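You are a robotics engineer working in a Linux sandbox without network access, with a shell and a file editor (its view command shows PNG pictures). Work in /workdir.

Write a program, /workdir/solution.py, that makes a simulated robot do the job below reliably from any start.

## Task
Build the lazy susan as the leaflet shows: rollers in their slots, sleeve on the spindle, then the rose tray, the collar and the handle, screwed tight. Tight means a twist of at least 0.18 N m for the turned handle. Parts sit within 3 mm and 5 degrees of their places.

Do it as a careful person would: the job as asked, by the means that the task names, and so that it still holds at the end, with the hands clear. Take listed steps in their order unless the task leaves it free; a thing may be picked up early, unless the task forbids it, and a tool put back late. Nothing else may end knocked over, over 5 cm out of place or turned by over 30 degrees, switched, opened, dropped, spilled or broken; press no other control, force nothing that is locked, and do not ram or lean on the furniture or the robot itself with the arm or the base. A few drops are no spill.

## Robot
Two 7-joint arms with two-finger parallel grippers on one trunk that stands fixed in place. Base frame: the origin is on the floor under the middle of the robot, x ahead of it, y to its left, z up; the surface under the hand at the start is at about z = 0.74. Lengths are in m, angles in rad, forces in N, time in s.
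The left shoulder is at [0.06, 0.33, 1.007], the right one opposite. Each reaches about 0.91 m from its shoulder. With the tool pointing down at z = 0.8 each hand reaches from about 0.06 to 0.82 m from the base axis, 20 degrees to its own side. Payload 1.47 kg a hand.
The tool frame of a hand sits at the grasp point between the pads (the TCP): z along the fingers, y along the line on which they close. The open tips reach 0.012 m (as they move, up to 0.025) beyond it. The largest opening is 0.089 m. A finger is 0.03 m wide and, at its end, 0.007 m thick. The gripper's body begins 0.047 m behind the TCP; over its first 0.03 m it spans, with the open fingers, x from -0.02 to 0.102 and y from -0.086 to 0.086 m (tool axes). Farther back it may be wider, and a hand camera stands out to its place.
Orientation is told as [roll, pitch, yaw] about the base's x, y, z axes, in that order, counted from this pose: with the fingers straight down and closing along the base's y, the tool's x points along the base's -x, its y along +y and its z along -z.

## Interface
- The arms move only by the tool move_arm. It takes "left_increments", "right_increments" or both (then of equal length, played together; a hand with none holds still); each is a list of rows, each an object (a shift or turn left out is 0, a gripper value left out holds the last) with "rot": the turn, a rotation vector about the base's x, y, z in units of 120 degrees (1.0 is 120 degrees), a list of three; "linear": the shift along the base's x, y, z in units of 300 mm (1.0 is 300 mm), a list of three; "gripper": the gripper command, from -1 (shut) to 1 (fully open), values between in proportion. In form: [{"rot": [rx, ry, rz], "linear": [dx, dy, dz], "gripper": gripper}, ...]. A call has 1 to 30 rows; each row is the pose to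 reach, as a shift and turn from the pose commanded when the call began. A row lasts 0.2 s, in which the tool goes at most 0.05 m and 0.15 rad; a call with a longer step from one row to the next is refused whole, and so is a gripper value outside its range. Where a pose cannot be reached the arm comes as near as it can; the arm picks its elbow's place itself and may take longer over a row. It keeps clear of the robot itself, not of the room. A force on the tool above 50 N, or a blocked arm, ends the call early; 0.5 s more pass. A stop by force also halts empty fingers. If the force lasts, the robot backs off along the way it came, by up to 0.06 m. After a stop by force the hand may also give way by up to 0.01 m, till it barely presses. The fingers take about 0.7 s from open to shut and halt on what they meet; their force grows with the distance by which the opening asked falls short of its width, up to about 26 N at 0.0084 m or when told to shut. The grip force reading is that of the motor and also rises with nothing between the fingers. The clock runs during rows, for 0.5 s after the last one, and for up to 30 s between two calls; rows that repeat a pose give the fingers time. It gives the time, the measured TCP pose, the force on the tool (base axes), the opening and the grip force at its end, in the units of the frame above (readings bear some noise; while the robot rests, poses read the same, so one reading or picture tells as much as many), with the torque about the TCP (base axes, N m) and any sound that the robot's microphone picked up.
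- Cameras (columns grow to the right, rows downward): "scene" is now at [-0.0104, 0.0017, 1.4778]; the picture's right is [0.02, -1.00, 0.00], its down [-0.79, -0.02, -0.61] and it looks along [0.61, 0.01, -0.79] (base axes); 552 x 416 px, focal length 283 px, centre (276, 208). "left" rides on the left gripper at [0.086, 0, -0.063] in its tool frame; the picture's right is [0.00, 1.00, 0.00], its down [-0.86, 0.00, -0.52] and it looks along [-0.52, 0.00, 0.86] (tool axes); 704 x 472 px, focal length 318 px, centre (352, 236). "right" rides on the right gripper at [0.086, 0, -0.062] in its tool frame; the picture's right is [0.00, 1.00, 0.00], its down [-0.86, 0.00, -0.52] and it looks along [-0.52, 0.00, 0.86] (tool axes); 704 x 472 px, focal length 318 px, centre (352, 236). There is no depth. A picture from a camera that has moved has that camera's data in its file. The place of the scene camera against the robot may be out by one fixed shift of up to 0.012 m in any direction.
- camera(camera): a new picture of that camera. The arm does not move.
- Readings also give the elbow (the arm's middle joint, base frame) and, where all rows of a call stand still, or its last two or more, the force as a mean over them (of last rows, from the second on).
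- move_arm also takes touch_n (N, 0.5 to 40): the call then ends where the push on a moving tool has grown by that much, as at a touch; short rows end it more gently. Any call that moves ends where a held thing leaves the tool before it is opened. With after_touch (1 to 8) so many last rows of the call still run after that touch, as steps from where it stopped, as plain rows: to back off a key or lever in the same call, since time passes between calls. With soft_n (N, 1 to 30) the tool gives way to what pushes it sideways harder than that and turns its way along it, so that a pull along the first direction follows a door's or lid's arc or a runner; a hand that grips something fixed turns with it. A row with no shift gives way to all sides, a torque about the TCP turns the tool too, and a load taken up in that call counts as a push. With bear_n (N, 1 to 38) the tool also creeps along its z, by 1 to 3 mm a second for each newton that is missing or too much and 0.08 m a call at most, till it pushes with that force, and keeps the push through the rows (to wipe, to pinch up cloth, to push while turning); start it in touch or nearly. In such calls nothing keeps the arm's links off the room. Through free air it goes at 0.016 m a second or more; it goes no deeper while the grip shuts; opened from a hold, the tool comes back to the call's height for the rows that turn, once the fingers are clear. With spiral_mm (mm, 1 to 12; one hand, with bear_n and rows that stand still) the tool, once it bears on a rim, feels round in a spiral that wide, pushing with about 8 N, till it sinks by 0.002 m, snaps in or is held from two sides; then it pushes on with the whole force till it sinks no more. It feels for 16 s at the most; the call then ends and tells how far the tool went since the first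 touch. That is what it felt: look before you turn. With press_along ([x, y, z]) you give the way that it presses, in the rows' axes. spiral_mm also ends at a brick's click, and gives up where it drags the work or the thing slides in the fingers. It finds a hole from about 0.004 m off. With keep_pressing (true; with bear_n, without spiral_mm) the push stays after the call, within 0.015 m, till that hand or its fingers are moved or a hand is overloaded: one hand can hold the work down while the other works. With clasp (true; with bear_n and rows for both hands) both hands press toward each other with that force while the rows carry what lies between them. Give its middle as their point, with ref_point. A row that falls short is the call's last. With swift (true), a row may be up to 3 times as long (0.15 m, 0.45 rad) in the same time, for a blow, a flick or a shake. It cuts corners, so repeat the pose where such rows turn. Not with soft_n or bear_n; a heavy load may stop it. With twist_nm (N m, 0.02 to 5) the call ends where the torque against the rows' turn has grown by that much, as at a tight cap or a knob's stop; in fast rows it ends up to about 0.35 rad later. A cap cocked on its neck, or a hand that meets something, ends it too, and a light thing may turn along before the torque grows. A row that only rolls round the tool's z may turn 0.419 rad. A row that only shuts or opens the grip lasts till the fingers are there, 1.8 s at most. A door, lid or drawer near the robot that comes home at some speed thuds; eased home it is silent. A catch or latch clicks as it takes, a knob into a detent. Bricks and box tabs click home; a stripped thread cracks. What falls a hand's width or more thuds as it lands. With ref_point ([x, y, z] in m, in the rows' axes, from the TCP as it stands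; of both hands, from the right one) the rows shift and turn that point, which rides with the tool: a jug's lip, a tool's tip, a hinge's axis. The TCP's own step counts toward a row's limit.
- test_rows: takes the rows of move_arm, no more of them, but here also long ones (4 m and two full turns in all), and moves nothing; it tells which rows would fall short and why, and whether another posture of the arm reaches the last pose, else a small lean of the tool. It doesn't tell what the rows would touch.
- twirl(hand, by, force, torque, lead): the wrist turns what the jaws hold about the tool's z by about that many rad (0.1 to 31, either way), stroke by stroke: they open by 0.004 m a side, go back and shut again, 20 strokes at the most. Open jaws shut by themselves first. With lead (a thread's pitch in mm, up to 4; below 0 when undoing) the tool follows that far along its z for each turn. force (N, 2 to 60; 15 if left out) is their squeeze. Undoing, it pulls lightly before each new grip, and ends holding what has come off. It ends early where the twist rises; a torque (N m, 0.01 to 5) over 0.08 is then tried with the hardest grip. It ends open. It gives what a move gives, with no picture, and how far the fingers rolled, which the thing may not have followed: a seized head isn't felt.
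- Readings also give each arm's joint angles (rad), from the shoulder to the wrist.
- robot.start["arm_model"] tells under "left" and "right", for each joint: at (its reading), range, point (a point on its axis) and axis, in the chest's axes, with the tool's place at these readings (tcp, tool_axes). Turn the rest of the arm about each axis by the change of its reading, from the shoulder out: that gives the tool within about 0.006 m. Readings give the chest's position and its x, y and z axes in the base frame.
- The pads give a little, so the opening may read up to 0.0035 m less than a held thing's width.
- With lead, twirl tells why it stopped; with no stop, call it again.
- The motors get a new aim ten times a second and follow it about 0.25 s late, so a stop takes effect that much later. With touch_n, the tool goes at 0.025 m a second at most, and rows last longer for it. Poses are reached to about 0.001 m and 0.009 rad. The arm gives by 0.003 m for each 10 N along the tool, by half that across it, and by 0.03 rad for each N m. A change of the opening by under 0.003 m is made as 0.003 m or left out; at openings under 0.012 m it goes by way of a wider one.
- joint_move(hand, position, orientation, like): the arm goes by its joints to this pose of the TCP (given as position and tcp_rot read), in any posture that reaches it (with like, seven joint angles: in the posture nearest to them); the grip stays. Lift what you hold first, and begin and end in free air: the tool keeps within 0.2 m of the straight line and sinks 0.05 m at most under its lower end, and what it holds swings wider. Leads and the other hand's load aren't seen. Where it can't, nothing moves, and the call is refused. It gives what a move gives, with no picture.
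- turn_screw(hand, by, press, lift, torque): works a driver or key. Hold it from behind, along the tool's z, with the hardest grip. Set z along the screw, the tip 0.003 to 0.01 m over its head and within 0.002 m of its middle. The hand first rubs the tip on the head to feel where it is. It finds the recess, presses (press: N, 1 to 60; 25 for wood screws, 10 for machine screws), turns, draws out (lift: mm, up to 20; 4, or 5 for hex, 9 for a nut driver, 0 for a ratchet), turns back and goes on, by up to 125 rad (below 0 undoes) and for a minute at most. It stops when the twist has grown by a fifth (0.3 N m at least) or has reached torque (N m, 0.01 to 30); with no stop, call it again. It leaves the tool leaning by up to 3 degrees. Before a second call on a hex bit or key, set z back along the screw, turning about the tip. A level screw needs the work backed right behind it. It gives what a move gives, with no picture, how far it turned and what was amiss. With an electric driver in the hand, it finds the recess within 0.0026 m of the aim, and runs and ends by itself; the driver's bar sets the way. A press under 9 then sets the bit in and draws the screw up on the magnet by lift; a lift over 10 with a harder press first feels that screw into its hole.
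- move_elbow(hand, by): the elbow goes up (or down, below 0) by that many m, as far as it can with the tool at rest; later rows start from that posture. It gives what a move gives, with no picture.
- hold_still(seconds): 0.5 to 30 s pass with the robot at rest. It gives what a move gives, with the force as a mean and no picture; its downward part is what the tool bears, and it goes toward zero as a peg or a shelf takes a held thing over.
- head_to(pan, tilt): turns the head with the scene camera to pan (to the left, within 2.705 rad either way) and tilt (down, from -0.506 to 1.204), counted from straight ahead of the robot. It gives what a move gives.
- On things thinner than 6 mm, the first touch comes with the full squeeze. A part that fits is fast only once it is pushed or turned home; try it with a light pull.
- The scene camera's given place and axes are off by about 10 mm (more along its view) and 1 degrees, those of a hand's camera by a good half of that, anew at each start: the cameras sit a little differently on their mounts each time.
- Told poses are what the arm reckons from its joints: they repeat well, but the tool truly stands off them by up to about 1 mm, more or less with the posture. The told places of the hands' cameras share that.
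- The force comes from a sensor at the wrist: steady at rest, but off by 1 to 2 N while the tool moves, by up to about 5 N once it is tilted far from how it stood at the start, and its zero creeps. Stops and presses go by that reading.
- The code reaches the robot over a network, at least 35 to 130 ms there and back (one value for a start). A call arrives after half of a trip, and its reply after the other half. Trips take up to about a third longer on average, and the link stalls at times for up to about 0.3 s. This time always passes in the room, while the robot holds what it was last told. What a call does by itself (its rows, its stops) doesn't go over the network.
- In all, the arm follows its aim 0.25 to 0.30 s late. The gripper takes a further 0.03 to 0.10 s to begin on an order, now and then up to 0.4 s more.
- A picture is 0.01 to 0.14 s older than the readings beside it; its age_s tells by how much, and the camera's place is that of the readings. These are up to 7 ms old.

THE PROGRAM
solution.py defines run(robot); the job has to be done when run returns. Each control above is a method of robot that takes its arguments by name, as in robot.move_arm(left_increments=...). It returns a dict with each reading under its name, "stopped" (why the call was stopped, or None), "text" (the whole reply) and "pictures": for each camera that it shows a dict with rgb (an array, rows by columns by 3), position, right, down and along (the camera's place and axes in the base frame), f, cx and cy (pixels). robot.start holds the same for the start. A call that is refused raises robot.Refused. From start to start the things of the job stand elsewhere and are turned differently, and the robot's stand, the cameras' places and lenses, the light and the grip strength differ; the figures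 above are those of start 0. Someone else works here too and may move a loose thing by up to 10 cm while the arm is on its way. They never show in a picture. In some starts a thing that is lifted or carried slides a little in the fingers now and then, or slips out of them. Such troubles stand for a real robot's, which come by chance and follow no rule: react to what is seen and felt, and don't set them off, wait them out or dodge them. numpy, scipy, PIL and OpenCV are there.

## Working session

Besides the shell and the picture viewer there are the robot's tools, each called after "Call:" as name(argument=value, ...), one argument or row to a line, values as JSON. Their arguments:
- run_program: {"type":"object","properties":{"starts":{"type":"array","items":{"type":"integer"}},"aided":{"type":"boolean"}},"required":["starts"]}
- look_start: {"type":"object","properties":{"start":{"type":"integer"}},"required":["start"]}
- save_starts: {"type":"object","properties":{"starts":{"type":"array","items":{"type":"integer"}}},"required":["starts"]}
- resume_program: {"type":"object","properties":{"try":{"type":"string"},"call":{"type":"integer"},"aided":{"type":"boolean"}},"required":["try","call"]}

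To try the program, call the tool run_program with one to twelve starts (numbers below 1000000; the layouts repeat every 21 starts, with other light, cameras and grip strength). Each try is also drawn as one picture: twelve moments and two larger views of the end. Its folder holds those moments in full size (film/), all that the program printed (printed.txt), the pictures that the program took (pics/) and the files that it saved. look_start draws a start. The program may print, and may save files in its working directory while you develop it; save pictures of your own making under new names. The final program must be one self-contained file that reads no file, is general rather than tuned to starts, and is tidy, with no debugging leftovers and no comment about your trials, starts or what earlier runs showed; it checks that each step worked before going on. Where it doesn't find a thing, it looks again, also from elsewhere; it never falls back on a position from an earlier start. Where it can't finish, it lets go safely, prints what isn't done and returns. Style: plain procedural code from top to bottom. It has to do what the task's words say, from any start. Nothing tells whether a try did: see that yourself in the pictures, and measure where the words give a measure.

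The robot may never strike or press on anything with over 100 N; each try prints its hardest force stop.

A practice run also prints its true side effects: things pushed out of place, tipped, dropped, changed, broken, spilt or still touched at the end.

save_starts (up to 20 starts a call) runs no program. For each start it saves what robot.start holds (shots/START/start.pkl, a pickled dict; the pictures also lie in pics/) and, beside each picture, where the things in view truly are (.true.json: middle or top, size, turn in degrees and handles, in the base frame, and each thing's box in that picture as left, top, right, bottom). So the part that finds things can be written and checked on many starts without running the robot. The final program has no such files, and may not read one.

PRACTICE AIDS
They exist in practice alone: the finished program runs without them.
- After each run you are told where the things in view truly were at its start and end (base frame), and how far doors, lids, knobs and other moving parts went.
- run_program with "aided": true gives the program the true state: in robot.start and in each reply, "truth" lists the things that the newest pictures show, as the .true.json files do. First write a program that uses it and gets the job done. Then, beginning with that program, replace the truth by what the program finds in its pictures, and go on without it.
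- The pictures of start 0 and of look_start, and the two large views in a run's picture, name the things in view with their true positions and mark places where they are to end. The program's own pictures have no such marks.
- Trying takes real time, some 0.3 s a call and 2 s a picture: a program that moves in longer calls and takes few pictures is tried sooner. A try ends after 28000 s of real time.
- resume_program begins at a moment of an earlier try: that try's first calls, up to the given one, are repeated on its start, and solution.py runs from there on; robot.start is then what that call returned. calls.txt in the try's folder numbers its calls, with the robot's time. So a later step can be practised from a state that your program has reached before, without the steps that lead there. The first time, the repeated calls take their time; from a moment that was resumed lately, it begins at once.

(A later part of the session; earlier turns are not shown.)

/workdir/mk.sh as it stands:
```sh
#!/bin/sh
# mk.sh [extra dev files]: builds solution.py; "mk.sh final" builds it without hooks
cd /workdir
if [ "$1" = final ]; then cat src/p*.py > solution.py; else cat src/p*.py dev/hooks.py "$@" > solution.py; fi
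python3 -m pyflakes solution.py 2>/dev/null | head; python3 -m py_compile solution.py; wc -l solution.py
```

Call:
run_program(
  starts=[33,34,35,36,37,38,39,40,41,42,43,44],
  aided=false,
)

```text
start 33: the program ran to its end; ended at 707 s after 346 calls; force stops 0; side effects: none; picture: runs/019_start33/film.png
truly, at the start (base frame, m): round green base middle [0.618, 0.164, 0.794], turned -89.0 degrees; black roller middle [0.571, -0.037, 0.765], turned -179.0 degrees; black roller middle [0.636, -0.036, 0.765], turned -179.0 degrees; black roller middle [0.701, -0.035, 0.765], turned -179.0 degrees; brass sleeve middle [0.789, -0.128, 0.772], turned 135.0 degrees; rose tray middle [0.613, 0.459, 0.765], turned 62.0 degrees; brass collar middle [0.5, 0.004, 0.748], turned -61.0 degrees; turned handle middle [0.589, -0.104, 0.764], turned -62.0 degrees; lazy susan project board middle [0.653, 0.164, 0.754], turned -89.0 degrees
truly, at the end (base frame, m): rose tray middle [0.617, 0.163, 0.801], turned 5.0 degrees; brass collar middle [0.616, 0.162, 0.826], turned -63.0 degrees; turned handle middle [0.617, 0.161, 0.861], turned 27.0 degrees
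The lazy susan is built, its handle tightened with 0.33 N m.

start 34: the program ran to its end; ended at 645 s after 283 calls; force stops 0; side effects: none; picture: runs/019_start34/film.png
truly, at the start (base frame, m): round green base middle [0.599, 0.104, 0.794], turned 52.0 degrees; black roller middle [0.522, -0.056, 0.765], turned 180.0 degrees; black roller middle [0.587, -0.057, 0.765], turned 180.0 degrees; black roller middle [0.652, -0.057, 0.765], turned 180.0 degrees; brass sleeve middle [0.683, -0.136, 0.772], turned -73.0 degrees; rose tray middle [0.545, 0.438, 0.765], turned -68.0 degrees; brass collar middle [0.531, -0.151, 0.75], turned 90.0 degrees; turned handle middle [0.581, -0.207, 0.777], turned 90.0 degrees; lazy susan project board middle [0.607, 0.143, 0.754], turned -90.0 degrees
truly, at the end (base frame, m): round green base middle [0.596, 0.102, 0.794], turned 52.0 degrees; rose tray middle [0.596, 0.102, 0.801], turned -78.0 degrees; brass collar middle [0.596, 0.102, 0.826], turned 112.0 degrees; turned handle middle [0.596, 0.102, 0.861], turned 97.0 degrees
The lazy susan is built, its handle tightened with 0.33 N m.

start 35: the program ran to its end; ended at 809 s after 392 calls; force stops 0; side effects: none; picture: runs/019_start35/film.png
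truly, at the start (base frame, m): round green base middle [0.574, 0.111, 0.794], turned 10.0 degrees; black roller middle [0.516, -0.038, 0.765], turned -179.0 degrees; black roller middle [0.581, -0.036, 0.765], turned -179.0 degrees; black roller middle [0.646, -0.035, 0.765], turned -179.0 degrees; brass sleeve middle [0.725, 0.053, 0.772], turned -60.0 degrees; rose tray middle [0.509, 0.462, 0.765], turned 3.0 degrees; brass collar middle [0.538, -0.09, 0.75], turned -44.0 degrees; turned handle middle [0.538, -0.237, 0.762], turned -164.0 degrees; lazy susan project board middle [0.596, 0.164, 0.754], turned -89.0 degrees
truly, at the end (base frame, m): round green base middle [0.575, 0.113, 0.794], turned 8.0 degrees; rose tray middle [0.576, 0.113, 0.801], turned -32.0 degrees; brass collar middle [0.575, 0.112, 0.826], turned -16.0 degrees; turned handle middle [0.575, 0.113, 0.861], turned 54.0 degrees
The lazy susan is built, its handle tightened with 0.29 N m.

start 36: the program ran to its end; ended at 684 s after 328 calls; force stops 0; side effects: none; picture: runs/019_start36/film.png
truly, at the start (base frame, m): round green base middle [0.566, 0.215, 0.794], turned -90.0 degrees; black roller middle [0.517, 0.015, 0.765], turned -180.0 degrees; black roller middle [0.582, 0.015, 0.765], turned -180.0 degrees; black roller middle [0.647, 0.015, 0.765], turned -180.0 degrees; brass sleeve middle [0.719, 0.112, 0.772], turned 49.0 degrees; rose tray middle [0.581, 0.479, 0.765], turned 173.0 degrees; brass collar middle [0.527, -0.08, 0.75], turned 90.0 degrees; turned handle middle [0.58, -0.156, 0.764], turned -171.0 degrees; lazy susan project board middle [0.601, 0.215, 0.754], turned -90.0 degrees
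truly, at the end (base frame, m): rose tray middle [0.566, 0.215, 0.801], turned 146.0 degrees; brass collar middle [0.566, 0.215, 0.826], turned 145.0 degrees; turned handle middle [0.566, 0.214, 0.861], turned 30.0 degrees
The lazy susan is built, its handle tightened with 0.30 N m.

start 37: the program ran to its end; ended at 683 s after 318 calls; force stops 0; side effects: none; picture: runs/019_start37/film.png
truly, at the start (base frame, m): round green base middle [0.567, 0.049, 0.794], turned 93.0 degrees; black roller middle [0.517, -0.093, 0.765], turned -180.0 degrees; black roller middle [0.582, -0.092, 0.765], turned -180.0 degrees; black roller middle [0.647, -0.092, 0.765], turned -180.0 degrees; brass sleeve middle [0.679, -0.28, 0.772], turned -158.0 degrees; rose tray middle [0.577, 0.396, 0.765], turned -92.0 degrees; brass collar middle [0.569, -0.162, 0.75], turned -80.0 degrees; turned handle middle [0.555, -0.263, 0.764], turned 14.0 degrees; lazy susan project board middle [0.601, 0.108, 0.754], turned -90.0 degrees
truly, at the end (base frame, m): rose tray middle [0.566, 0.052, 0.801], turned -159.0 degrees; brass collar middle [0.566, 0.052, 0.826], turned -55.0 degrees; turned handle middle [0.566, 0.052, 0.861], turned -155.0 degrees
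The lazy susan is built, its handle tightened with 0.32 N m.

start 38: the program ran to its end; ended at 706 s after 318 calls; force stops 0; side effects: none; picture: runs/019_start38/film.png
truly, at the start (base frame, m): round green base middle [0.613, 0.16, 0.794], turned -72.0 degrees; black roller middle [0.566, 0.01, 0.765], turned -179.0 degrees; black roller middle [0.631, 0.011, 0.765], turned -179.0 degrees; black roller middle [0.696, 0.011, 0.765], turned -179.0 degrees; brass sleeve middle [0.698, -0.155, 0.772], turned -4.0 degrees; rose tray middle [0.568, 0.508, 0.765], turned 132.0 degrees; brass collar middle [0.578, -0.146, 0.75], turned -154.0 degrees; turned handle middle [0.636, -0.082, 0.764], turned 107.0 degrees; lazy susan project board middle [0.649, 0.211, 0.754], turned -89.0 degrees
truly, at the end (base frame, m): rose tray middle [0.613, 0.159, 0.801], turned 55.0 degrees; brass collar middle [0.614, 0.159, 0.826], turned -87.0 degrees; turned handle middle [0.614, 0.16, 0.861], turned -64.0 degrees
The lazy susan is built, its handle tightened with 0.30 N m.

start 39: the program ran to its end; ended at 889 s after 406 calls; force stops 0; side effects: none; picture: runs/019_start39/film.png
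truly, at the start (base frame, m): round green base middle [0.709, 0.093, 0.794], turned -95.0 degrees; black roller middle [0.615, -0.095, 0.765], turned -180.0 degrees; black roller middle [0.68, -0.095, 0.765], turned -180.0 degrees; black roller middle [0.745, -0.095, 0.765], turned -180.0 degrees; brass sleeve middle [0.795, -0.174, 0.772], turned -143.0 degrees; rose tray middle [0.641, 0.394, 0.765], turned 7.0 degrees; brass collar middle [0.666, -0.154, 0.75], turned 48.0 degrees; turned handle middle [0.642, -0.256, 0.764], turned -64.0 degrees; lazy susan project board middle [0.7, 0.105, 0.754], turned -90.0 degrees
truly, at the end (base frame, m): rose tray middle [0.703, 0.095, 0.801], turned -3.0 degrees; brass collar middle [0.702, 0.094, 0.826], turned -2.0 degrees; turned handle middle [0.703, 0.094, 0.861], turned -26.0 degrees
The lazy susan is built, its handle tightened with 0.30 N m.

start 40: the program ran to its end; ended at 941 s after 430 calls; force stops 0; side effects: none; picture: runs/019_start40/film.png
truly, at the start (base frame, m): round green base middle [0.629, 0.091, 0.794], turned 144.0 degrees; black roller middle [0.566, -0.082, 0.765], turned -180.0 degrees; black roller middle [0.631, -0.081, 0.765], turned -180.0 degrees; black roller middle [0.696, -0.081, 0.765], turned -180.0 degrees; brass sleeve middle [0.722, -0.236, 0.772], turned -135.0 degrees; rose tray middle [0.649, 0.377, 0.765], turned 90.0 degrees; brass collar middle [0.625, -0.138, 0.75], turned -6.0 degrees; turned handle middle [0.626, -0.231, 0.777], turned 90.0 degrees; lazy susan project board middle [0.65, 0.119, 0.754], turned -90.0 degrees
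truly, at the end (base frame, m): rose tray middle [0.623, 0.104, 0.801], turned 83.0 degrees; brass collar middle [0.622, 0.104, 0.826], turned -40.0 degrees; turned handle middle [0.622, 0.104, 0.861], turned -121.0 degrees
The lazy susan is built, its handle tightened with 0.30 N m.

start 41: the program ran to its end; ended at 658 s after 325 calls; force stops 0; side effects: none; picture: runs/019_start41/film.png
truly, at the start (base frame, m): round green base middle [0.565, 0.155, 0.794], turned -90.0 degrees; black roller middle [0.515, -0.045, 0.765], turned -180.0 degrees; black roller middle [0.58, -0.045, 0.765], turned -180.0 degrees; black roller middle [0.645, -0.045, 0.765], turned -180.0 degrees; brass sleeve middle [0.695, 0.145, 0.772], turned -54.0 degrees; rose tray middle [0.507, 0.451, 0.765], turned 119.0 degrees; brass collar middle [0.6, -0.143, 0.75], turned 161.0 degrees; turned handle middle [0.449, 0.008, 0.76], turned -164.0 degrees; lazy susan project board middle [0.6, 0.155, 0.754], turned -90.0 degrees
truly, at the end (base frame, m): rose tray middle [0.566, 0.153, 0.801], turned 115.0 degrees; brass collar middle [0.565, 0.155, 0.826], turned -173.0 degrees; turned handle middle [0.565, 0.154, 0.861], turned 54.0 degrees
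The lazy susan is built, its handle tightened with 0.30 N m.

start 42: the program ran to its end; ended at 722 s after 325 calls; force stops 0; side effects: none; picture: runs/019_start42/film.png
truly, at the start (base frame, m): round green base middle [0.626, 0.056, 0.794], turned -90.0 degrees; black roller middle [0.577, -0.144, 0.765], turned -180.0 degrees; black roller middle [0.642, -0.144, 0.765], turned -180.0 degrees; black roller middle [0.707, -0.143, 0.765], turned -180.0 degrees; brass sleeve middle [0.754, -0.124, 0.772], turned 97.0 degrees; rose tray middle [0.603, 0.323, 0.765], turned -168.0 degrees; brass collar middle [0.64, -0.243, 0.75], turned 127.0 degrees; turned handle middle [0.601, -0.312, 0.764], turned 134.0 degrees; lazy susan project board middle [0.661, 0.057, 0.754], turned -90.0 degrees
truly, at the end (base frame, m): rose tray middle [0.63, 0.056, 0.801], turned 142.0 degrees; brass collar middle [0.63, 0.056, 0.826], turned 157.0 degrees; turned handle middle [0.629, 0.056, 0.861], turned -20.0 degrees
The lazy susan is built, its handle tightened with 0.29 N m.

start 43: the program ran to its end; ended at 749 s after 357 calls; force stops 0; side effects: none; picture: runs/019_start43/film.png
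truly, at the start (base frame, m): round green base middle [0.573, 0.099, 0.794], turned -90.0 degrees; black roller middle [0.523, -0.101, 0.765], turned 180.0 degrees; black roller middle [0.588, -0.101, 0.765], turned 180.0 degrees; black roller middle [0.653, -0.101, 0.765], turned 180.0 degrees; brass sleeve middle [0.742, 0.009, 0.772], turned -11.0 degrees; rose tray middle [0.589, 0.385, 0.765], turned -133.0 degrees; brass collar middle [0.545, -0.05, 0.75], turned -2.0 degrees; turned handle middle [0.547, -0.296, 0.76], turned -37.0 degrees; lazy susan project board middle [0.608, 0.099, 0.754], turned -90.0 degrees
truly, at the end (base frame, m): round green base middle [0.573, 0.099, 0.794], turned -90.0 degrees; rose tray middle [0.573, 0.1, 0.801], turned 171.0 degrees; brass collar middle [0.573, 0.099, 0.826], turned 27.0 degrees; turned handle middle [0.573, 0.099, 0.861], turned 167.0 degrees
The lazy susan is built, its handle tightened with 0.30 N m.

start 44: the program ran to its end; ended at 705 s after 348 calls; force stops 0; side effects: none; picture: runs/019_start44/film.png
truly, at the start (base frame, m): round green base middle [0.584, 0.215, 0.794], turned -9.0 degrees; black roller middle [0.522, 0.007, 0.765], turned -178.0 degrees; black roller middle [0.587, 0.009, 0.765], turned -178.0 degrees; black roller middle [0.652, 0.011, 0.765], turned -178.0 degrees; brass sleeve middle [0.7, 0.058, 0.772], turned 115.0 degrees; rose tray middle [0.586, 0.504, 0.765], turned 179.0 degrees; brass collar middle [0.524, 0.063, 0.75], turned 1.0 degrees; turned handle middle [0.465, 0.059, 0.764], turned 86.0 degrees; lazy susan project board middle [0.601, 0.209, 0.754], turned -88.0 degrees
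truly, at the end (base frame, m): rose tray middle [0.584, 0.215, 0.801], turned 136.0 degrees; brass collar middle [0.584, 0.215, 0.826], turned 30.0 degrees; turned handle middle [0.584, 0.215, 0.861], turned 89.0 degrees
The lazy susan is built, its handle tightened with 0.29 N m.
```

```bash
cd /workdir; cp solution.py solution_019.py; ls runs/019_start40; ls runs/019_start40/pics | wc -l; ls runs/019_start40/pics | head -8; cat runs/019_start40/printed.txt; ls runs/019_start40/film; sed -n 1,12p runs/019_start40/calls.txt; cat runs/019_start40/pics/$(ls runs/019_start40/pics | grep json | sed -n 10p)
```

```text
calls.txt
film
film.png
pics
printed.txt
solution.py
134
000_left.json
000_left.png
000_right.json
000_right.png
000_scene.json
000_scene.png
008_scene.json
008_scene.png
The lazy susan is built, its handle tightened with 0.30 N m.
00_0s.png
01_29s.png
02_52s.png
03_100s.png
04_147s.png
05_181s.png
06_257s.png
07_333s.png
08_473s.png
09_698s.png
10_827s.png
11_941s.png
1 4.2 s joint_move
2 6.1 s joint_move
3 9.8 s joint_move
4 11.9 s joint_move
5 13.0 s hold_still
6 13.1 s camera
7 15.3 s joint_move
8 16.1 s move_arm
9 17.3 s move_arm
10 18.4 s hold_still
11 18.5 s camera
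12 19.5 s move_arm
{"position": [0.5024, 0.0891, 0.9671], "right": [-0.0004, -1.0, -0.0001], "down": [-0.9709, 0.0003, 0.2393], "along": [-0.2393, 0.0002, -0.9709], "f": 318.5, "cx": 352.0, "cy": 236.0, "age_s": 0.015}
```

View /workdir/runs/019_start40/film.png

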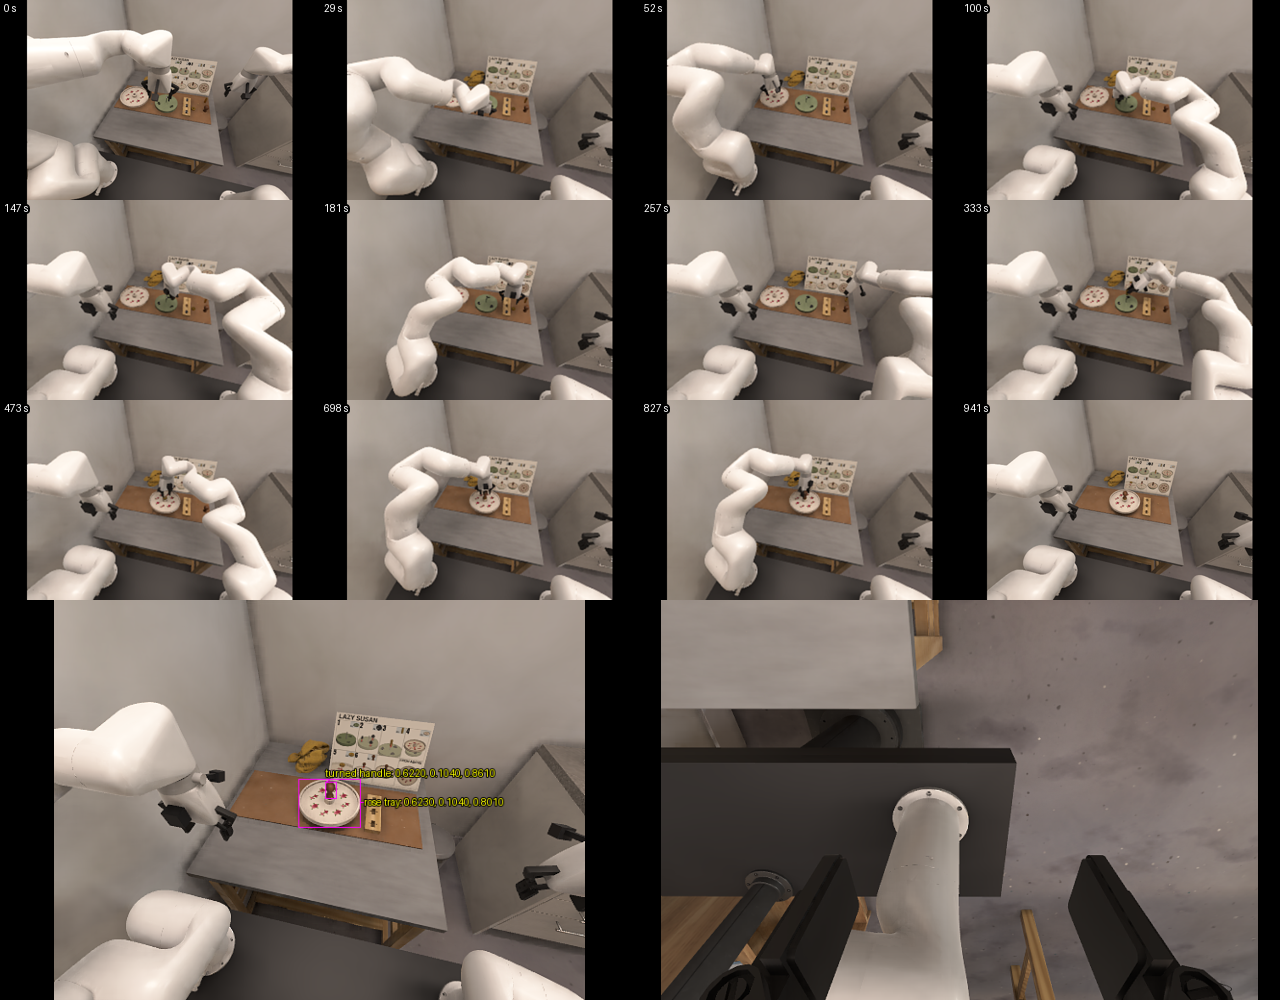

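```bash
cd /workdir; cat > dev/pre.py <<'E'
# pre.py runs...: the last view of the bare base before the tray goes on, for each run
import sys, glob, json, numpy as np, cv2
tiles = []
for run in sys.argv[1:]:
    last = None
    for f in sorted(glob.glob(run + '/pics/*.png')):
        if 'scene' in f or '/000_' in f: continue
        im = cv2.imread(f); c = np.log(im[150:330, 250:454].astype(float) + 2)
        red, yel = c[..., 2] - c[..., 1], c[..., 1] - c[..., 0]
        if ((red < 0.0) & (yel - red > 0.25)).mean() > 0.35: last = f
    im = cv2.imread(last)[90:400, 172:532].copy()
    cv2.putText(im, run.split('start')[-1] + ' #' + last.split('/')[-1][:3], (5, 20), 0, 0.7, (255, 255, 255), 2)
    tiles.append(im)
while len(tiles) % 4: tiles.append(tiles[0] * 0)
cv2.imwrite('v/a.png', np.vstack([np.hstack(tiles[i:i + 4]) for i in range(0, len(tiles), 4)]))
E
cat > dev/all.py <<'E'
# all.py run [first]: every hand picture of a run, small
import sys, glob, numpy as np, cv2
run = sys.argv[1]; tiles = []
for f in sorted(glob.glob(run + '/pics/*.png')):
    if 'scene' in f or int(f.split('/')[-1][:3]) < int(sys.argv[2] if sys.argv[2:] else 50): continue
    im = cv2.resize(cv2.imread(f)[40:440, 130:574], (200, 180), interpolation=cv2.INTER_AREA)
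    cv2.putText(im, f.split('/')[-1][:5], (3, 14), 0, 0.5, (255, 255, 0), 2); tiles.append(im)
while len(tiles) % 9: tiles.append(tiles[0] * 0)
cv2.imwrite('v/%s.png' % run.rstrip('/').split('/')[-1], np.vstack([np.hstack(tiles[i:i + 9]) for i in range(0, len(tiles), 9)]))
E
python3 dev/pre.py runs/019*; for r in runs/019*; do python3 dev/all.py $r; done
```

```text
[ WARN:0@4.778] global loadsave.cpp:275 findDecoder imread_(''): can't open/read file: check file path/integrity
Traceback (most recent call last):
  File "/workdir/dev/pre.py", line 11, in <module>
    im = cv2.imread(last)[90:400, 172:532].copy()
         ~~~~~~~~~~~~~~~~^^^^^^^^^^^^^^^^^
TypeError: 'NoneType' object is not subscriptable
```

View /workdir/v/a.png

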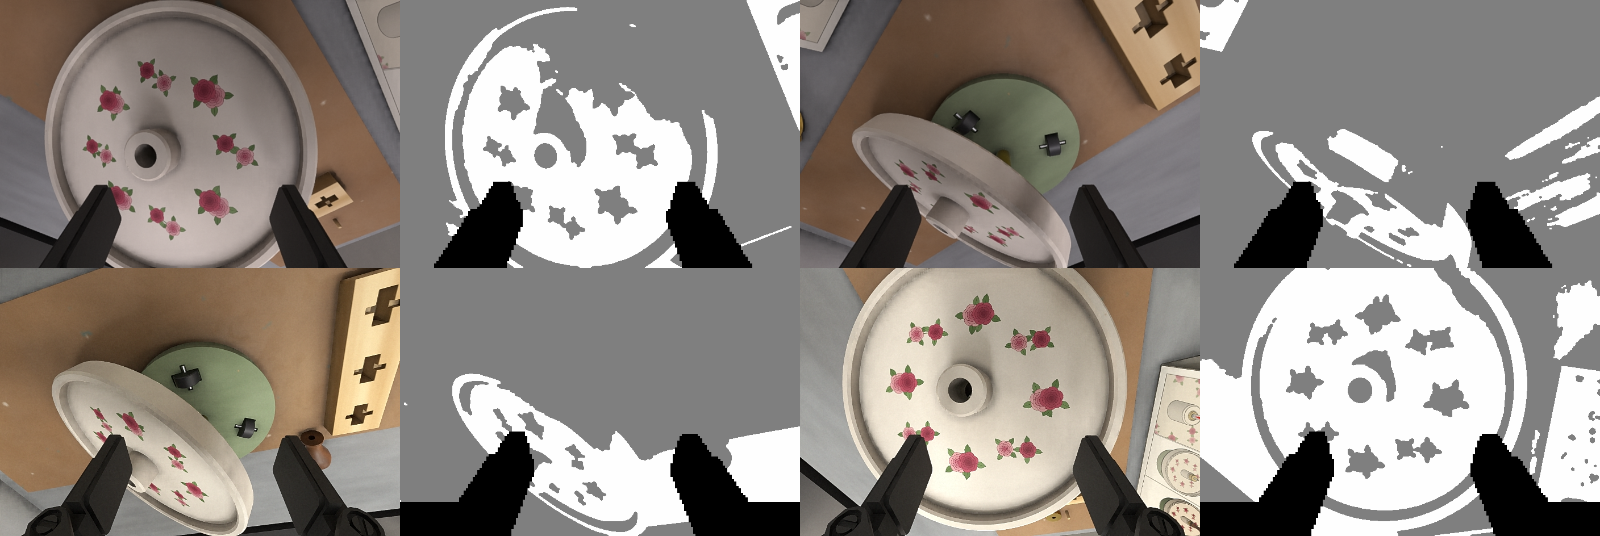

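View /workdir/v/019_start40.png

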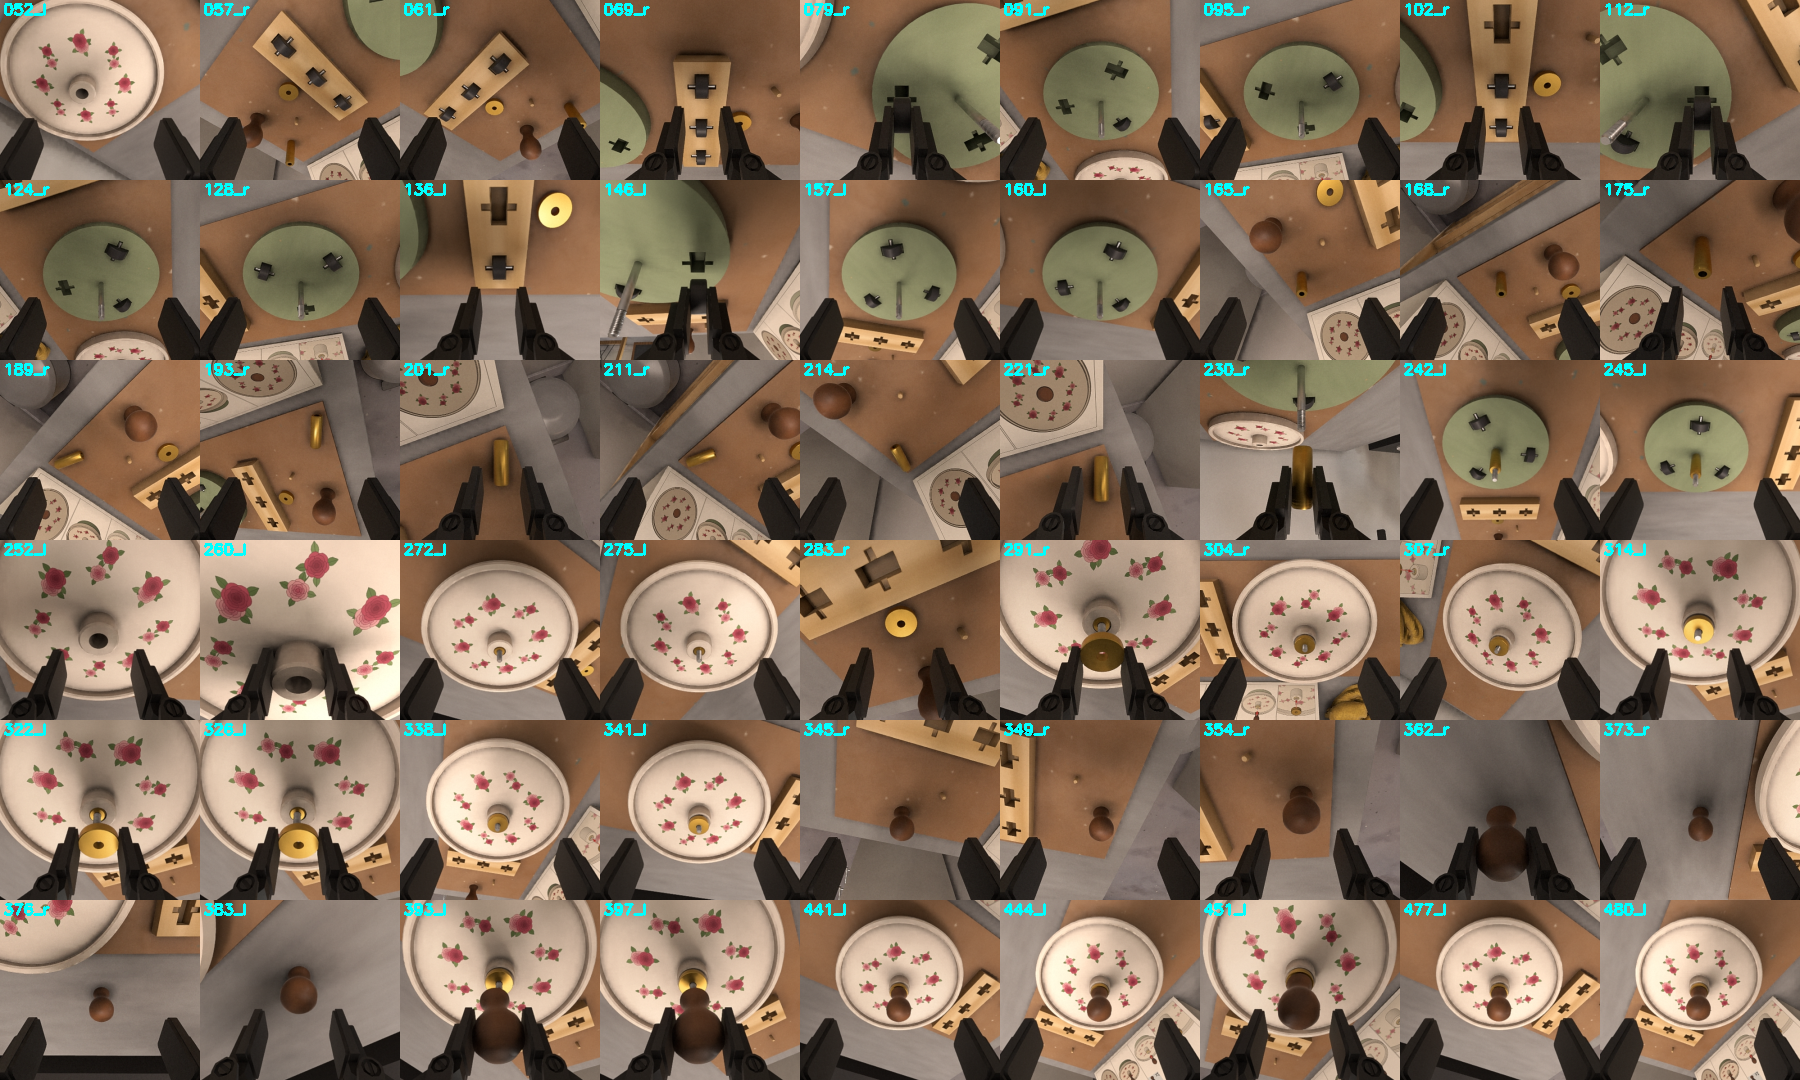

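```bash
cd /workdir; rm v/a.png; python3 - <<'E'
s=open('dev/pre.py').read()
s=s.replace("((red < 0.0) & (yel - red > 0.25)).mean() > 0.35","((red < 0.05) & (yel - red > 0.2) & (yel < 0.7) & (c[..., 1] > 3.9)).mean() > 0.25")
open('dev/pre.py','w').write(s)
E
python3 dev/pre.py runs/019* && ls -la v/a.png; grep -c twirl runs/019*/calls.txt; sed -n '335,430p' runs/019_start40/calls.txt | tr '\n' ';'
```

```text
-rw-r--r-- 1 agent agent 1738883 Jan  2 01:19 v/a.png
runs/019_start33/calls.txt:3
runs/019_start34/calls.txt:3
runs/019_start35/calls.txt:3
runs/019_start36/calls.txt:3
runs/019_start37/calls.txt:3
runs/019_start38/calls.txt:3
runs/019_start39/calls.txt:3
runs/019_start40/calls.txt:4
runs/019_start41/calls.txt:3
runs/019_start42/calls.txt:3
runs/019_start43/calls.txt:3
runs/019_start44/calls.txt:3
335 605.2 s move_arm;336 607.8 s move_arm;337 608.9 s hold_still;338 608.9 s camera;339 610.6 s move_arm;340 613.0 s move_arm;341 614.5 s move_arm;342 615.7 s move_arm;343 621.0 s move_arm;344 622.4 s move_arm;345 623.1 s move_arm;346 624.2 s hold_still;347 624.3 s camera;348 626.2 s move_arm;349 627.1 s move_arm;350 628.1 s hold_still;351 628.2 s camera;352 629.9 s move_arm;353 631.4 s move_arm;354 697.8 s twirl;355 699.5 s move_arm;356 752.4 s twirl;357 757.4 s move_arm;358 759.2 s move_arm;359 827.0 s twirl;360 828.1 s hold_still;361 829.6 s move_arm;362 830.4 s move_arm;363 831.2 s move_arm;364 832.0 s move_arm;365 832.8 s move_arm;366 833.6 s move_arm;367 834.4 s move_arm;368 835.2 s move_arm;369 836.0 s move_arm;370 836.9 s move_arm;371 837.6 s move_arm;372 838.5 s move_arm;373 839.2 s move_arm;374 840.0 s move_arm;375 840.9 s move_arm;376 841.7 s move_arm;377 842.5 s move_arm;378 843.3 s move_arm;379 844.1 s move_arm;380 844.9 s move_arm;381 845.7 s move_arm;382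 846.5 s move_arm;383 847.3 s move_arm;384 848.1 s move_arm;385 848.9 s move_arm;386 849.9 s move_arm;387 851.1 s move_arm;388 852.5 s move_arm;389 854.2 s joint_move;390 856.1 s move_arm;391 857.2 s hold_still;392 857.3 s camera;393 859.9 s joint_move;394 861.0 s hold_still;395 861.1 s camera;396 871.2 s joint_move;397 872.8 s move_arm;398 874.0 s move_arm;399 875.5 s move_arm;400 876.6 s hold_still;401 876.7 s camera;402 877.6 s move_arm;403 880.0 s move_arm;404 882.3 s move_arm;405 899.9 s twirl;406 904.5 s move_arm;407 905.6 s hold_still;408 907.1 s move_arm;409 908.0 s move_arm;410 908.8 s move_arm;411 909.6 s move_arm;412 910.4 s move_arm;413 911.2 s move_arm;414 912.0 s move_arm;415 912.8 s move_arm;416 913.6 s move_arm;417 914.4 s move_arm;418 915.2 s move_arm;419 916.0 s move_arm;420 917.0 s move_arm;421 918.2 s move_arm;422 919.4 s move_arm;423 920.5 s joint_move;424 921.7 s move_arm;425 922.8 s hold_still;426 922.9 s camera;427 925.5 s joint_move;428 926.5 s hold_still;429 926.6 s camera;430 940.6 s joint_move;
```

View /workdir/v/a.png

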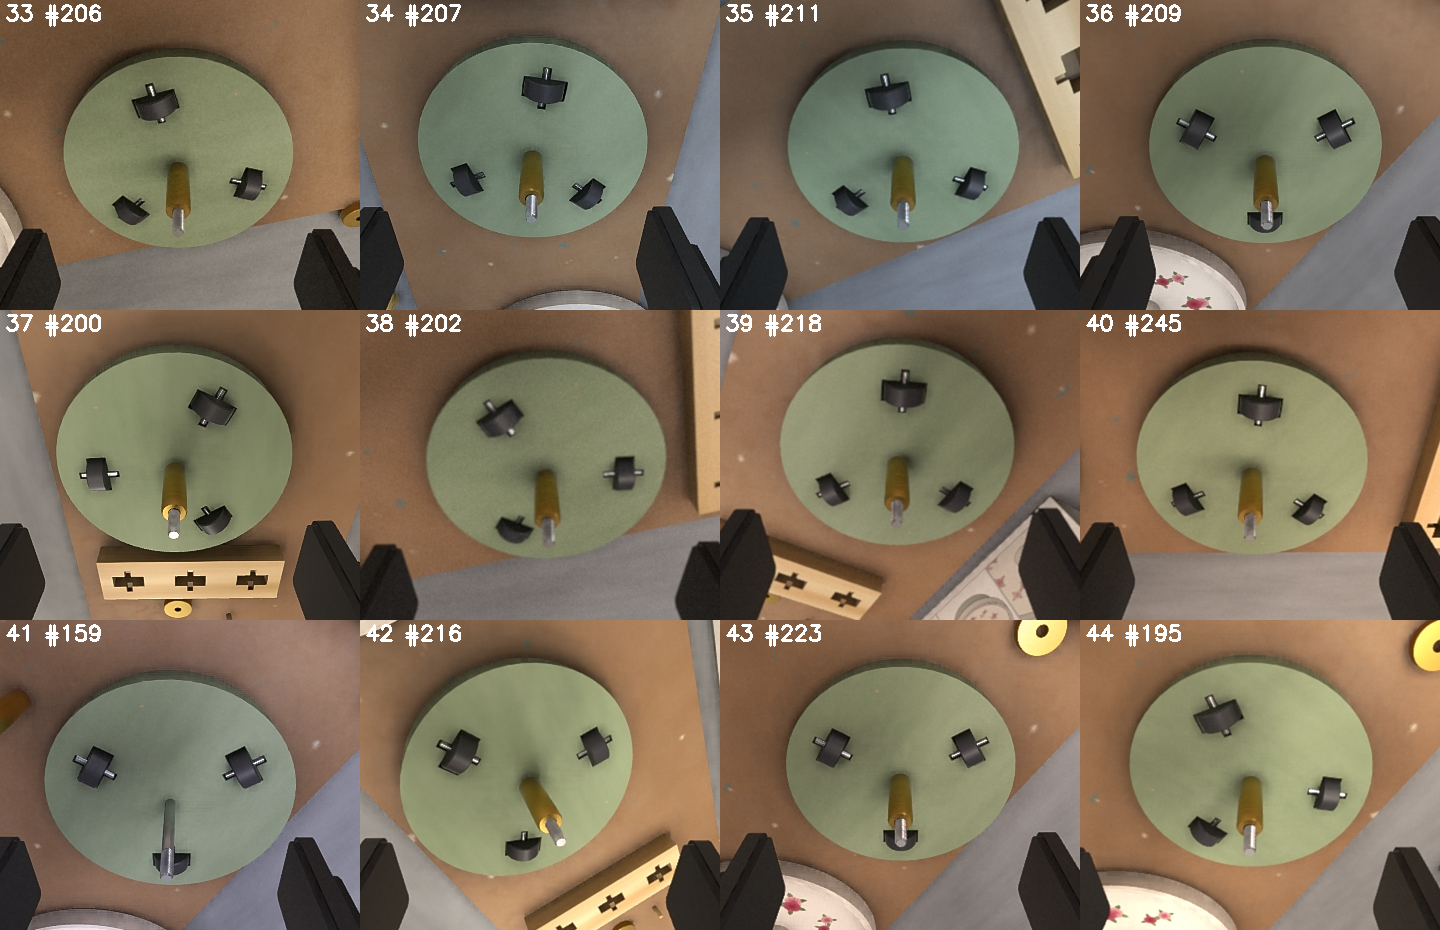

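View /workdir/v/019_start41.png

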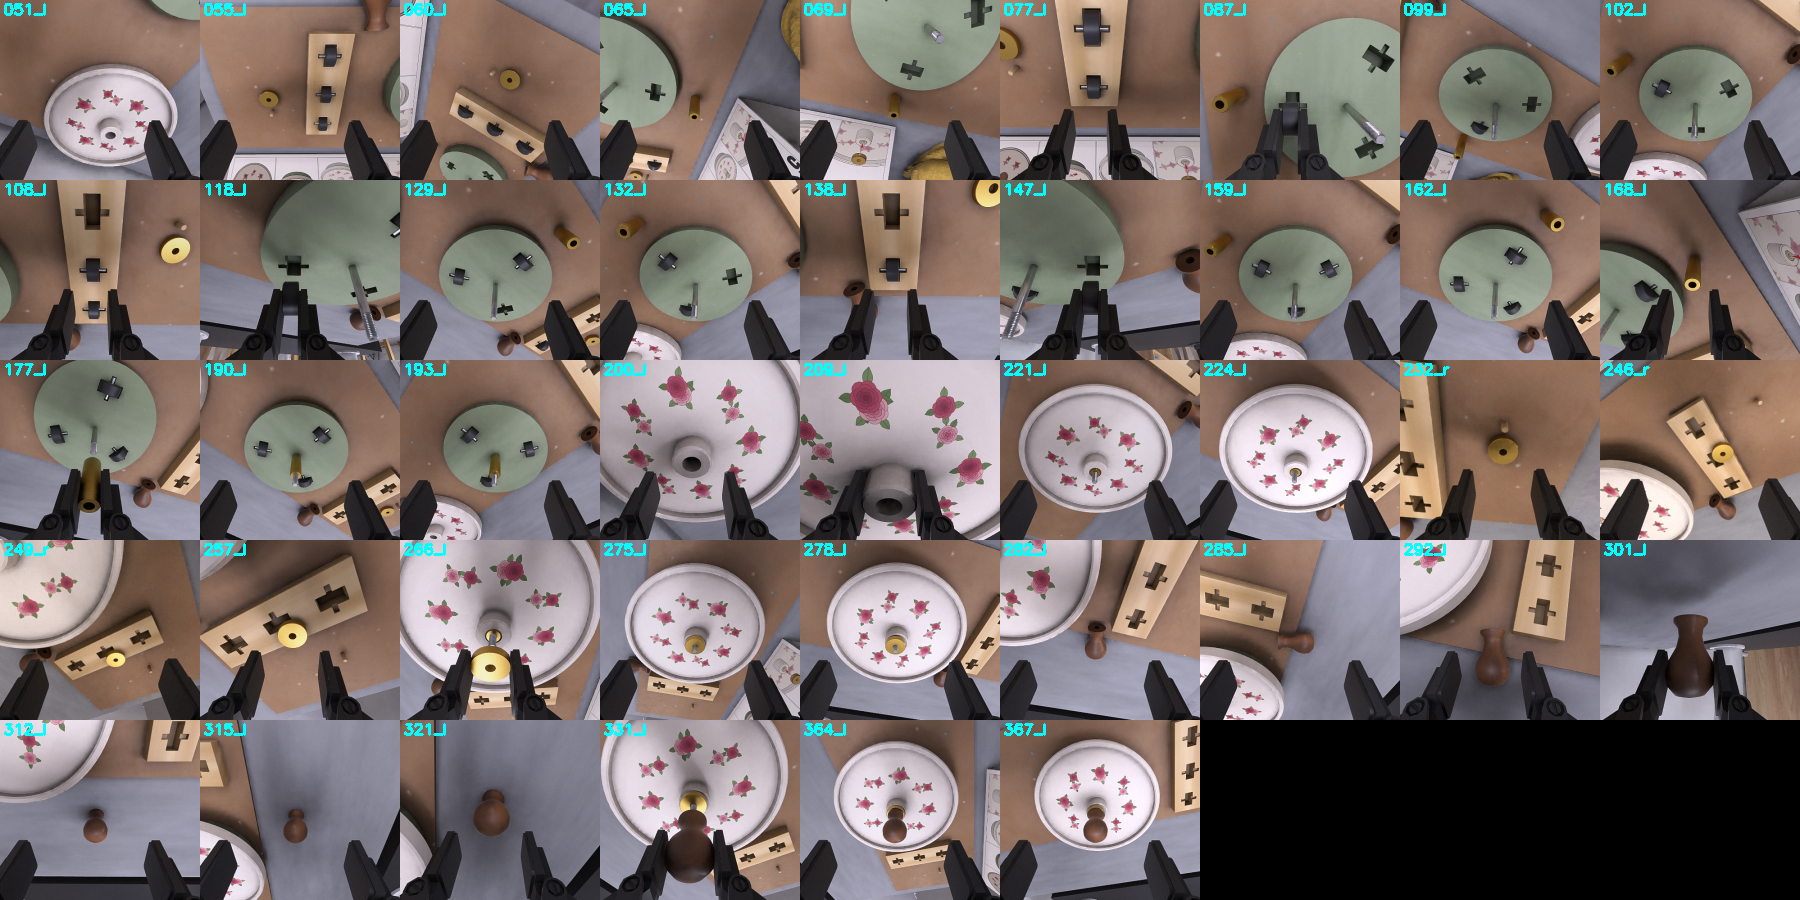

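View /workdir/v/019_start39.png

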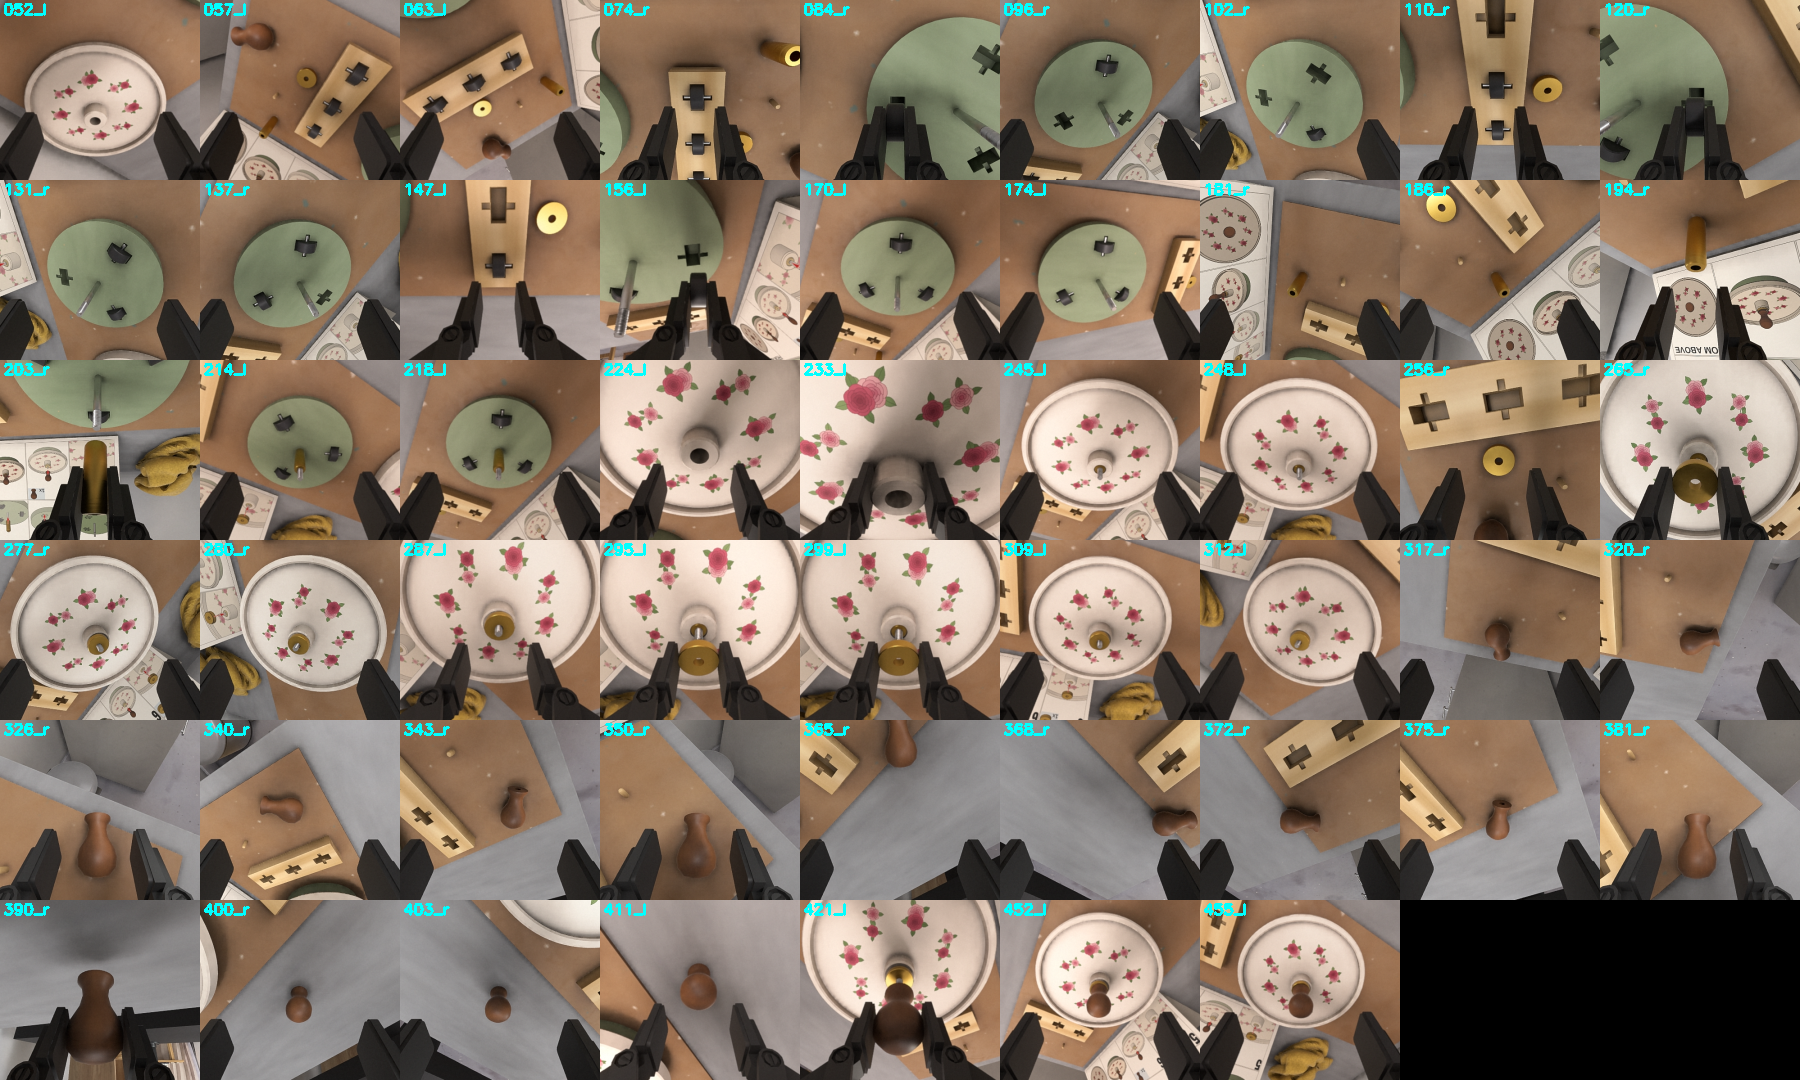

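View /workdir/v/019_start35.png

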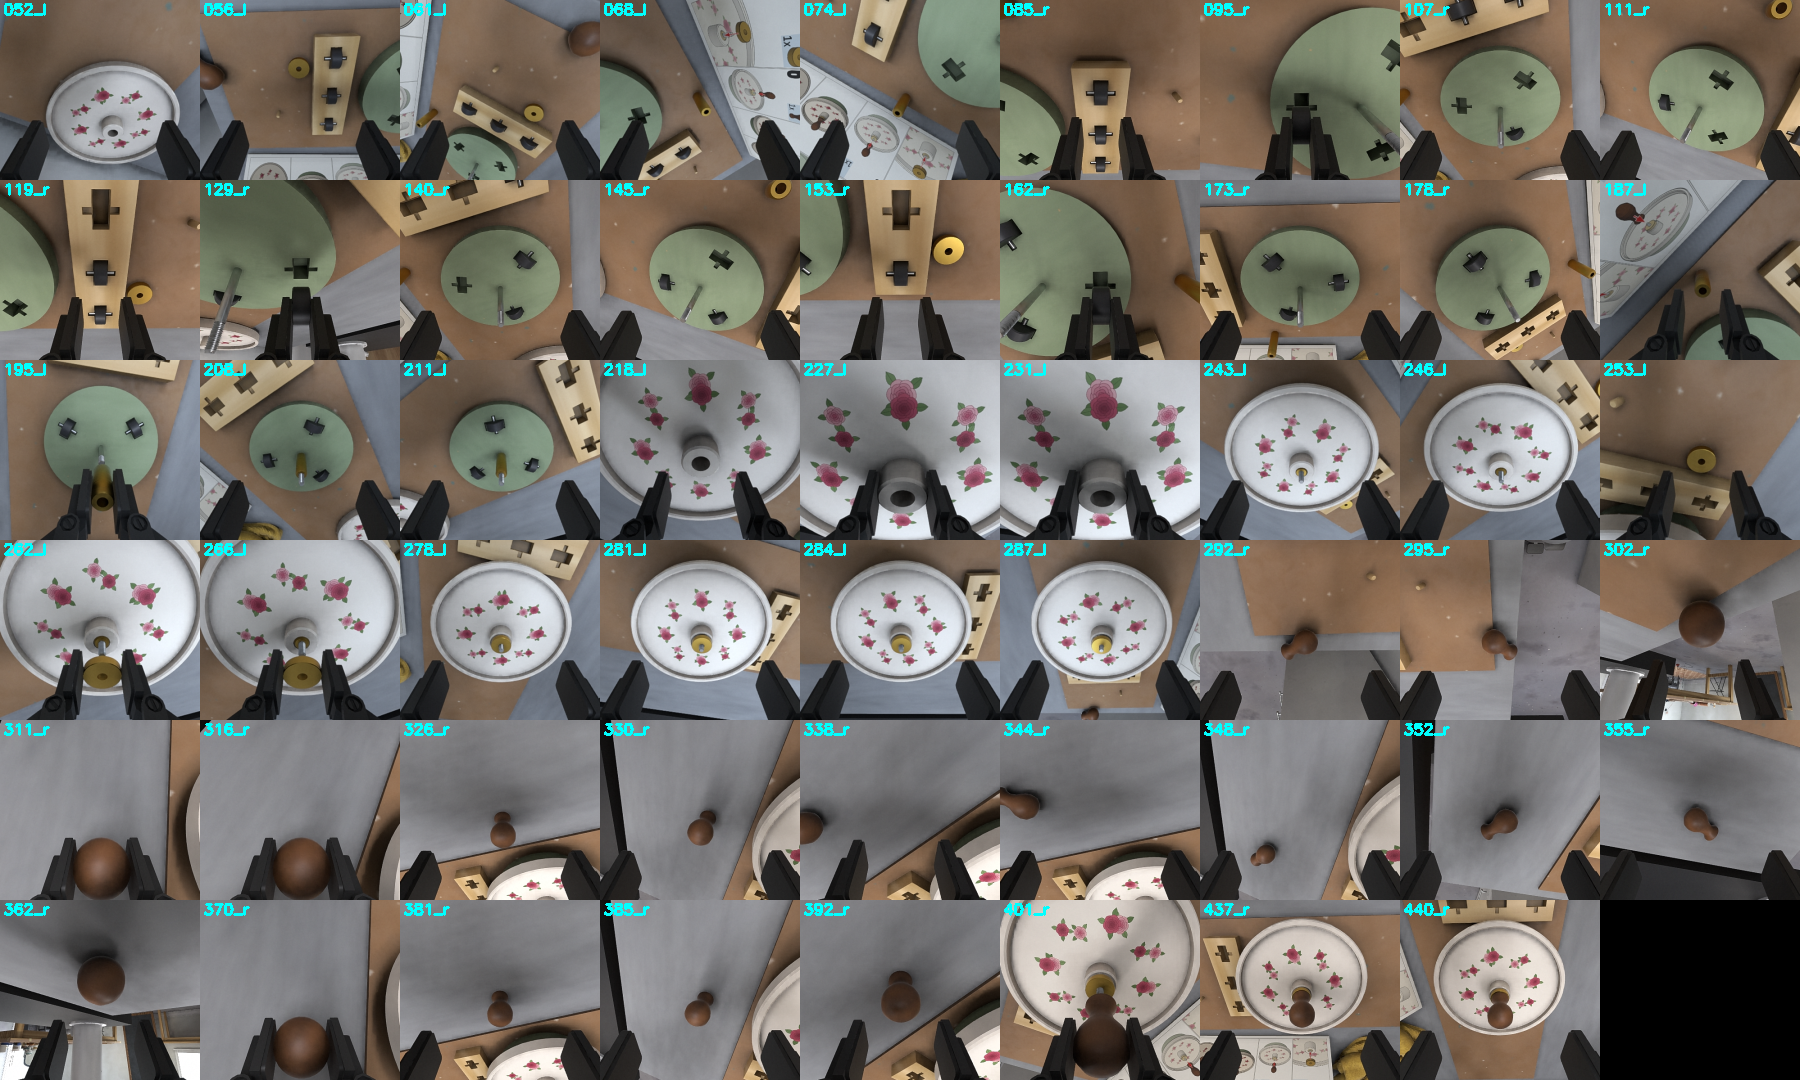

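```bash
cd /workdir; ./mk.sh
```

```text
1642 solution.py
```

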